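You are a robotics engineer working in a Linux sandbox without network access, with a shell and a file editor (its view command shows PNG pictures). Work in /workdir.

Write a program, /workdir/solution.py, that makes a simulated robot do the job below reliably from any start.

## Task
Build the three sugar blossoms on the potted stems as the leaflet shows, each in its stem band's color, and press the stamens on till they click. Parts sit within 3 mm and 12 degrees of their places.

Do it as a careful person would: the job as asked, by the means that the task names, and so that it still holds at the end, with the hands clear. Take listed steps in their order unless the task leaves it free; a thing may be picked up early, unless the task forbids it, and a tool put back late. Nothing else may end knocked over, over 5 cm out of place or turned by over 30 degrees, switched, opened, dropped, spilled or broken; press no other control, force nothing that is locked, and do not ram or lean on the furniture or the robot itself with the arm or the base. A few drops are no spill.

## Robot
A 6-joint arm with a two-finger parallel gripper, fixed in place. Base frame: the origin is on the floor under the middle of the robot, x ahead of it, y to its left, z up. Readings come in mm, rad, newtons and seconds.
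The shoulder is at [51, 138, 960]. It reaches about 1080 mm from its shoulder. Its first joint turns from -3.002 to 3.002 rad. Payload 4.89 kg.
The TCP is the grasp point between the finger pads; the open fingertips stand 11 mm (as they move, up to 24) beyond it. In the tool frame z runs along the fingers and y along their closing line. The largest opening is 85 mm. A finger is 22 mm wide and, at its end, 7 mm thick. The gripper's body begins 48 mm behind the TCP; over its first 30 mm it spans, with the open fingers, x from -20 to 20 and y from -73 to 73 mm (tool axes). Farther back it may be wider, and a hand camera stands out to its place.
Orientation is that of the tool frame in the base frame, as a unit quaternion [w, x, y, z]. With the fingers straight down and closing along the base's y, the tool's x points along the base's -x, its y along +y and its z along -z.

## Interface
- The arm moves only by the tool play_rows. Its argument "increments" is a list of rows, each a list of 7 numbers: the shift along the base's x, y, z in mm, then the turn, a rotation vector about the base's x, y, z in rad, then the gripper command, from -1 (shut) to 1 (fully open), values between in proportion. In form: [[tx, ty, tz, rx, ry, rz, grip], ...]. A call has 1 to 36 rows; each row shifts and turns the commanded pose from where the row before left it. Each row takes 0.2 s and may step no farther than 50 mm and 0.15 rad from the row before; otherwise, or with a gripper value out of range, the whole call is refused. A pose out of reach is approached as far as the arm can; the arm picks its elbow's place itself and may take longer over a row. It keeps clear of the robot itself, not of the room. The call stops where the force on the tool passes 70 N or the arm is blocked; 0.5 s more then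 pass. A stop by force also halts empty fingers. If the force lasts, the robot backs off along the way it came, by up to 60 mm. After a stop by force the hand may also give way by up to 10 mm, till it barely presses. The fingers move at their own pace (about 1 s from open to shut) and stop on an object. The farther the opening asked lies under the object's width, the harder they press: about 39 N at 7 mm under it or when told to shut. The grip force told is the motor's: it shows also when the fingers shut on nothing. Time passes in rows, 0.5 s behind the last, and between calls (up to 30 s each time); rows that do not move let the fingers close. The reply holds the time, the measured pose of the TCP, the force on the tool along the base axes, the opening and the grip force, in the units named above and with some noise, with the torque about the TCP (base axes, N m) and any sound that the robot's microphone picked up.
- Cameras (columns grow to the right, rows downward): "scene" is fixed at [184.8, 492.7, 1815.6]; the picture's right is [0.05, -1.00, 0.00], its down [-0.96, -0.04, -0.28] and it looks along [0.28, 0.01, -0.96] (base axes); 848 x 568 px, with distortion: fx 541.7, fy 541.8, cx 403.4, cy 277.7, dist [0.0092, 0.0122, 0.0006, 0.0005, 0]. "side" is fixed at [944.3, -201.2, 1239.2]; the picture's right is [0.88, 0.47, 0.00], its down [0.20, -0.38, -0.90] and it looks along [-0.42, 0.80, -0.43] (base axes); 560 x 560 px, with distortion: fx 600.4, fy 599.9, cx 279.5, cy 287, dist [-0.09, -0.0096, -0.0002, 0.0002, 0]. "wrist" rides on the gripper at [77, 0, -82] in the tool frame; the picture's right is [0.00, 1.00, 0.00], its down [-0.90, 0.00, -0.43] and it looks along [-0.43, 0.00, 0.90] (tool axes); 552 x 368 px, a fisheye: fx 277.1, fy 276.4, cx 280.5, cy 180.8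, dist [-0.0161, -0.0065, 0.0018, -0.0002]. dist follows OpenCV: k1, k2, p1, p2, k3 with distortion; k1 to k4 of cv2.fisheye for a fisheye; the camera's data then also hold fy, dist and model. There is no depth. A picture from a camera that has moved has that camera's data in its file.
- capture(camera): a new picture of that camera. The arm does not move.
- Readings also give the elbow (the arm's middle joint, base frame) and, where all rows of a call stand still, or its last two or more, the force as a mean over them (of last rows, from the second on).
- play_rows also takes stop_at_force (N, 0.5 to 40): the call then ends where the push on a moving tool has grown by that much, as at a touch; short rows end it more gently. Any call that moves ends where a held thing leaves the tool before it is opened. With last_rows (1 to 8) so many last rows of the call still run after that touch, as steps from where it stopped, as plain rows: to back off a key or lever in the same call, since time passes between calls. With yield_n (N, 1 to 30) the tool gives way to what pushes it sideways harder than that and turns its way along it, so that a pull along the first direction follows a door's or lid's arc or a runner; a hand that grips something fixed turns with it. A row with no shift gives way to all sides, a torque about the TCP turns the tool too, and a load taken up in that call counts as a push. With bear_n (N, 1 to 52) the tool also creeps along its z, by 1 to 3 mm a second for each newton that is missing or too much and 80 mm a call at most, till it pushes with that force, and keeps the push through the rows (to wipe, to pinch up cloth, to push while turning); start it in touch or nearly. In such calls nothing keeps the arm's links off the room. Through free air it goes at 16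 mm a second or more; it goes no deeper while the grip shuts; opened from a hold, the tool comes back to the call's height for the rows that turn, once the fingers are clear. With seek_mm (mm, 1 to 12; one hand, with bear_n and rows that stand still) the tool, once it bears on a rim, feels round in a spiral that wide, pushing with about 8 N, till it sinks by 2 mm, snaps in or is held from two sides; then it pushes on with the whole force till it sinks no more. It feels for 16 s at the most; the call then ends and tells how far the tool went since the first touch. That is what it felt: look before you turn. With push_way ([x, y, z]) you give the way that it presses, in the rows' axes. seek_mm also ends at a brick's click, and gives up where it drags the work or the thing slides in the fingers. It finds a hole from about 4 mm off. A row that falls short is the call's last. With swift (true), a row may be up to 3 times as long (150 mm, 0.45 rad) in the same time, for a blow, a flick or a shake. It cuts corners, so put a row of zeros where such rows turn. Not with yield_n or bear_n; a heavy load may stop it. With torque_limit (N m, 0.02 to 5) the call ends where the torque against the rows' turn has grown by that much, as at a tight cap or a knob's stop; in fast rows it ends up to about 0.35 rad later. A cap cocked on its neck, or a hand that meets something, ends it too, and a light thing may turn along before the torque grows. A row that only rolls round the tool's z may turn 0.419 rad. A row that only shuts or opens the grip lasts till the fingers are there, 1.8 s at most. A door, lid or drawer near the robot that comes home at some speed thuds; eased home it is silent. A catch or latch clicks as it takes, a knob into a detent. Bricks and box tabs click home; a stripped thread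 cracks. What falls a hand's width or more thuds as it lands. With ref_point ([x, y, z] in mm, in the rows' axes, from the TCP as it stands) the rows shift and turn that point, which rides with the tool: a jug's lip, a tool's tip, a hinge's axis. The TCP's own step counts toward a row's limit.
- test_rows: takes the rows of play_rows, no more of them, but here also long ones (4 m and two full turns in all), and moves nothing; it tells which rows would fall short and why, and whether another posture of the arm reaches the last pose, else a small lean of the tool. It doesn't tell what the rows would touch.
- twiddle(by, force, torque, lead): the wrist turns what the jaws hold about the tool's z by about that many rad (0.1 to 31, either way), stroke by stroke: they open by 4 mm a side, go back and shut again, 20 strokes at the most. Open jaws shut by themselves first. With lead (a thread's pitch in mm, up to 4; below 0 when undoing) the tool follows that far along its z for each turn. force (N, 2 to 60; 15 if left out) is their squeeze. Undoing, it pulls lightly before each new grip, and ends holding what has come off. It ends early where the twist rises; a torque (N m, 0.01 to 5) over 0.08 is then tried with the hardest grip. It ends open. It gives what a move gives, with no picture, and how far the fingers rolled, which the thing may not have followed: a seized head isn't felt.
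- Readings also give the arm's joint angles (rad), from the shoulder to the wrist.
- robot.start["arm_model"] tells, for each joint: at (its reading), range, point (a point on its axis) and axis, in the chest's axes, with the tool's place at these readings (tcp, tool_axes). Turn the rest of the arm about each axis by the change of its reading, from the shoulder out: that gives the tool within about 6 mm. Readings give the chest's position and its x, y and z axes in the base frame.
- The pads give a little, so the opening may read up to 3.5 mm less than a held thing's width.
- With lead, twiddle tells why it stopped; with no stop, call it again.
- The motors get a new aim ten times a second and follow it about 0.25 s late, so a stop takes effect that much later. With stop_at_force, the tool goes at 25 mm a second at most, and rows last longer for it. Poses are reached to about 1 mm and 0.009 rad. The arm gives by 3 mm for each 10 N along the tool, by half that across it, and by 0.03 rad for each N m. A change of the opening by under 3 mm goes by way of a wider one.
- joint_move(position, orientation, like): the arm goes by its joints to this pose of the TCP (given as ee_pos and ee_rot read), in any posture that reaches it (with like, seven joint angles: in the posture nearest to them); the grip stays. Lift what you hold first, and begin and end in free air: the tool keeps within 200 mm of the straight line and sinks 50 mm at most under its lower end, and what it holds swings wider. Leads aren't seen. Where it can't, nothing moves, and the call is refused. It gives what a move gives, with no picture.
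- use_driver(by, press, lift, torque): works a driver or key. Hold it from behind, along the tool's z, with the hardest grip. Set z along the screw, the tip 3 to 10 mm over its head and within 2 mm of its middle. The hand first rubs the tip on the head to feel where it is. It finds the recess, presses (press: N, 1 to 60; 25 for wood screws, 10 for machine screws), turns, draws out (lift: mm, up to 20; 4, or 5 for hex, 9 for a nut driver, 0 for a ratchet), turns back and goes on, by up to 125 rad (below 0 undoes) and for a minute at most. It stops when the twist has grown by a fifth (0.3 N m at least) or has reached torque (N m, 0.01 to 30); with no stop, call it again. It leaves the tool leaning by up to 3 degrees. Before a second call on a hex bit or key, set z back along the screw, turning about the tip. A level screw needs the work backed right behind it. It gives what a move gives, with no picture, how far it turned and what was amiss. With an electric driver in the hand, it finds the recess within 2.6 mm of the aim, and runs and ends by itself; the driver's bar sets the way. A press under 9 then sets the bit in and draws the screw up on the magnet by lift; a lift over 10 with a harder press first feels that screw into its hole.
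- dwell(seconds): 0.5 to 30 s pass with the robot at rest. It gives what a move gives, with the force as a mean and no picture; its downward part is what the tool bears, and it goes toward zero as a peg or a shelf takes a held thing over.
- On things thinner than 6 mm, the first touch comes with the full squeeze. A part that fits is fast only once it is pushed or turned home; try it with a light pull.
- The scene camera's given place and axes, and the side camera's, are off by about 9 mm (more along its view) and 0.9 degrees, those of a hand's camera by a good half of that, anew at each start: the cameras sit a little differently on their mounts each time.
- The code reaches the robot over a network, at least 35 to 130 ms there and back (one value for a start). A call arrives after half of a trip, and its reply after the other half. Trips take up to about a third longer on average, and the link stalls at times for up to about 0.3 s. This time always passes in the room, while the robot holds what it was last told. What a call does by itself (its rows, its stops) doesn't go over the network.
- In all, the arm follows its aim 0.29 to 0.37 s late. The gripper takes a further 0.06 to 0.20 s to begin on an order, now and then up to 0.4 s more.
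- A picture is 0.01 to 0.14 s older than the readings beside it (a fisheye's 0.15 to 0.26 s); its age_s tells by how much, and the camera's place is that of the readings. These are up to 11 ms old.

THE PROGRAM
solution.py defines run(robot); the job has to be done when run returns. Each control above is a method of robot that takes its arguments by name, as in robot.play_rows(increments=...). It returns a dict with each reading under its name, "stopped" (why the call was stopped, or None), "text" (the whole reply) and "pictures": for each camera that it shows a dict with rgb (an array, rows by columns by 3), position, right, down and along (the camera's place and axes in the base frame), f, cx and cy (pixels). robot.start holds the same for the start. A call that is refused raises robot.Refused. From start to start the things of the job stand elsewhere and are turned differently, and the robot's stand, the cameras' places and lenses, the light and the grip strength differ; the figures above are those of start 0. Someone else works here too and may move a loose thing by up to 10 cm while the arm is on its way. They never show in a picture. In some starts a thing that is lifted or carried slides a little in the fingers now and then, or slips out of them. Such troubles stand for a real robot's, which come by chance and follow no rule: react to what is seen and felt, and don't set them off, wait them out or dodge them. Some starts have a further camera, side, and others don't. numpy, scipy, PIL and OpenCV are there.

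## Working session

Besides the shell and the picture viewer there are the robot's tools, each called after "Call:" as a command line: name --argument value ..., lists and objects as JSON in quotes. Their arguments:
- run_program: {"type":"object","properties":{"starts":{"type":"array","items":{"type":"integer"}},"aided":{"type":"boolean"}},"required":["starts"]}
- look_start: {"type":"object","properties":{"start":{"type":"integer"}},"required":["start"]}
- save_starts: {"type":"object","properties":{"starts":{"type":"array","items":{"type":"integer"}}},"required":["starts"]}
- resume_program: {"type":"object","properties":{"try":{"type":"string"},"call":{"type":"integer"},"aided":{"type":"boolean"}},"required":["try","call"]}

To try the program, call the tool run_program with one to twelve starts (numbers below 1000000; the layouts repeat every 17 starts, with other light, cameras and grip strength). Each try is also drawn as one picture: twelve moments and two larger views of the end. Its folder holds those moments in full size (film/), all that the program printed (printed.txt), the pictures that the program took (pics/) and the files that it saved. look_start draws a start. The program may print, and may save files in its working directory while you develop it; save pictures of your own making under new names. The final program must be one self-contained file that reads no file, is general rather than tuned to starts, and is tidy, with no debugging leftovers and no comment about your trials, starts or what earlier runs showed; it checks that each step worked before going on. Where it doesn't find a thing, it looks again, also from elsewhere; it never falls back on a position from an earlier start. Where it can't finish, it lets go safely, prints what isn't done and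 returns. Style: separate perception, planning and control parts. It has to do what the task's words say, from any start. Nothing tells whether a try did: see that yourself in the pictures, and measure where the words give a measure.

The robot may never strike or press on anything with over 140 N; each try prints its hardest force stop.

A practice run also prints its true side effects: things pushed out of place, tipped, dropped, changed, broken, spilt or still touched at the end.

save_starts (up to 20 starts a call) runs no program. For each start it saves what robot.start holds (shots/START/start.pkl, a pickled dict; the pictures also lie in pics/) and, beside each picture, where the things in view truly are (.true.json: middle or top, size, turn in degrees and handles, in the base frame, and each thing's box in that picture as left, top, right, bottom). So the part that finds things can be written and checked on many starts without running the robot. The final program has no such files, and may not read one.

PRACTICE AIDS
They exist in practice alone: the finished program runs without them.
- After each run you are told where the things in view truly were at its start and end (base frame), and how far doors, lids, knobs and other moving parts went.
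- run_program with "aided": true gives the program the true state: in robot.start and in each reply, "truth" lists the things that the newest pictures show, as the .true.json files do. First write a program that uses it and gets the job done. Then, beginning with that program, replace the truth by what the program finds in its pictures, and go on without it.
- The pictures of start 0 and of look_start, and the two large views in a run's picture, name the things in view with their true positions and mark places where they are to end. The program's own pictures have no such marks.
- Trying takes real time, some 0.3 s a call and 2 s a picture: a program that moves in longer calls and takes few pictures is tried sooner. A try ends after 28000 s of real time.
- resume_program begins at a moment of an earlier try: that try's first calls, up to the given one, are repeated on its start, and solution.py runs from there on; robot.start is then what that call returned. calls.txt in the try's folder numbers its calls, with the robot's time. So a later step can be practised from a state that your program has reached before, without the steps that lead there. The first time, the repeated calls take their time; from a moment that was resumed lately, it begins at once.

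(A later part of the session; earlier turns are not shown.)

View /workdir/dev/last16.png

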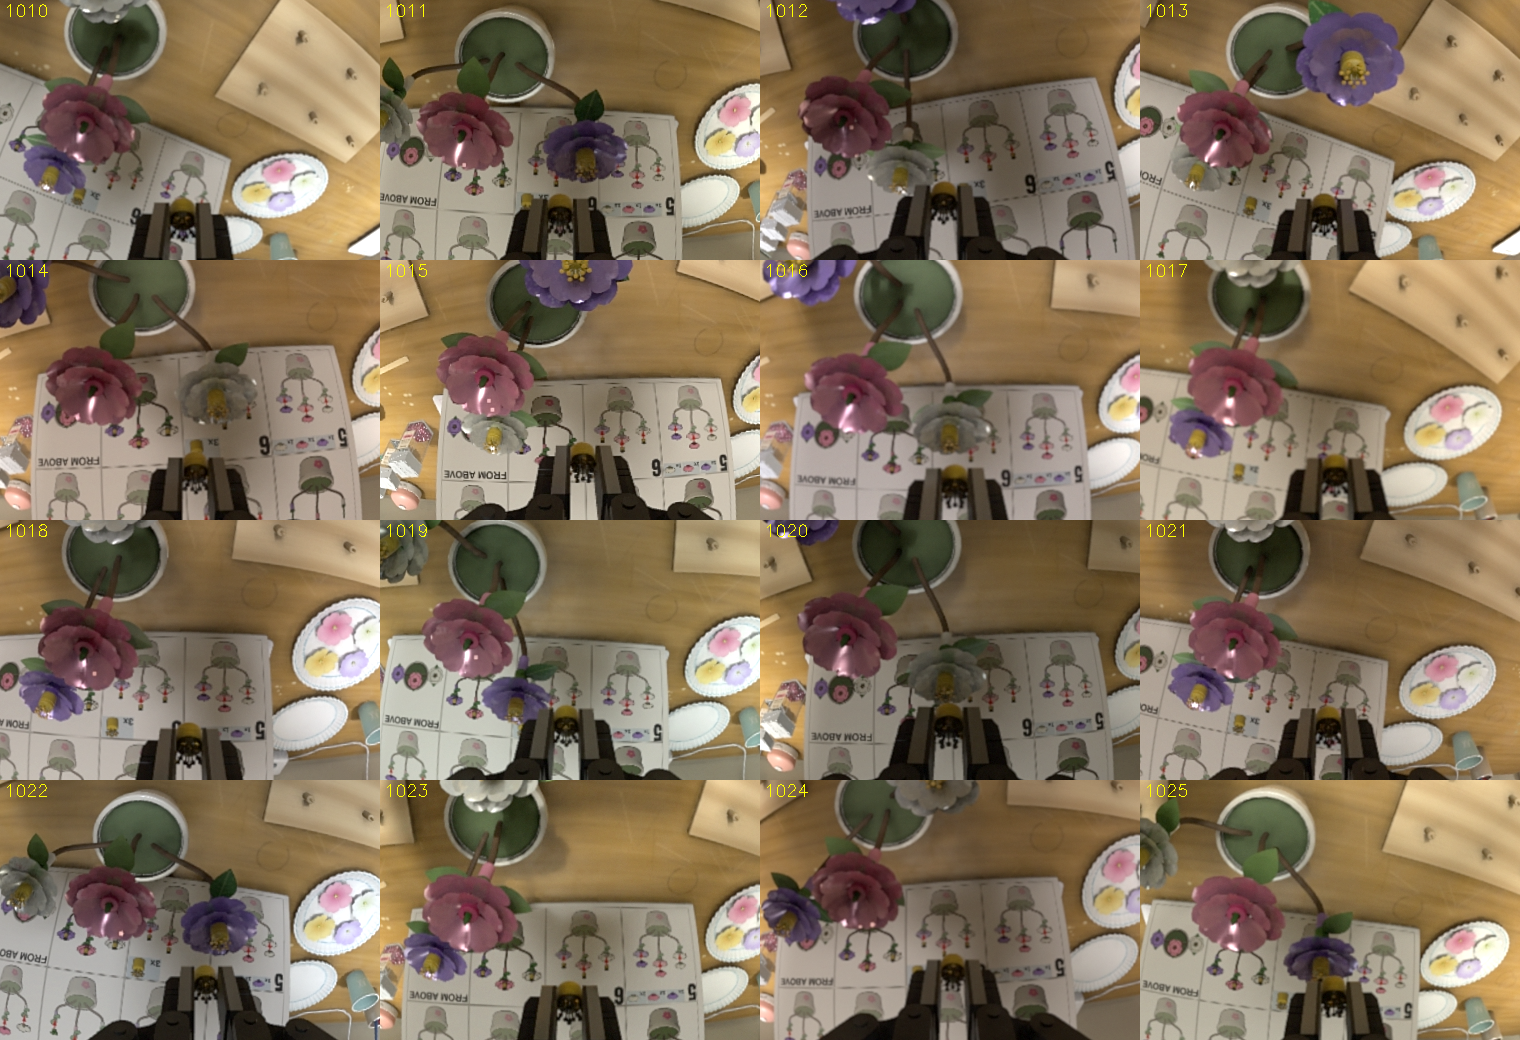

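```bash
cd /workdir && cmp solution.py dev/solution_v9_final.txt && echo identical && python -m py_compile solution.py && wc -l solution.py && grep -nE "open\(|pickle|truth|np\.load|imread|imwrite|note\(" solution.py; ls -t | head -20
```

```text
identical
2285 solution.py
__pycache__
dev
runs
solution.py
src
shots
pics
start0
```

View /workdir/dev/last16.png

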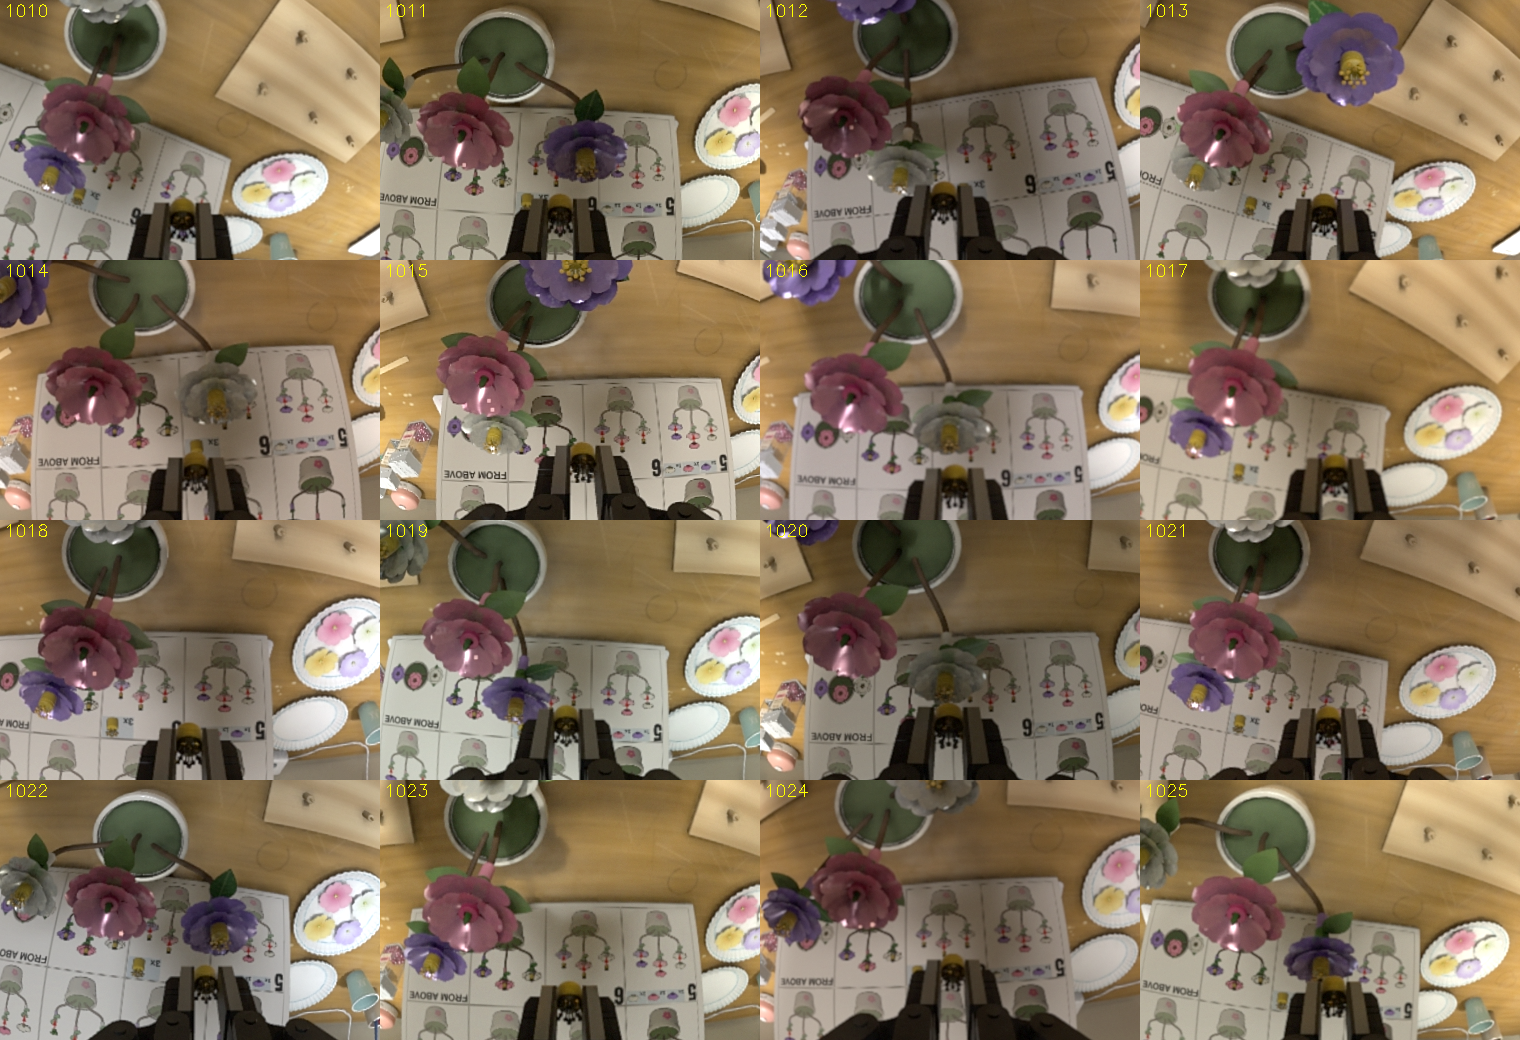

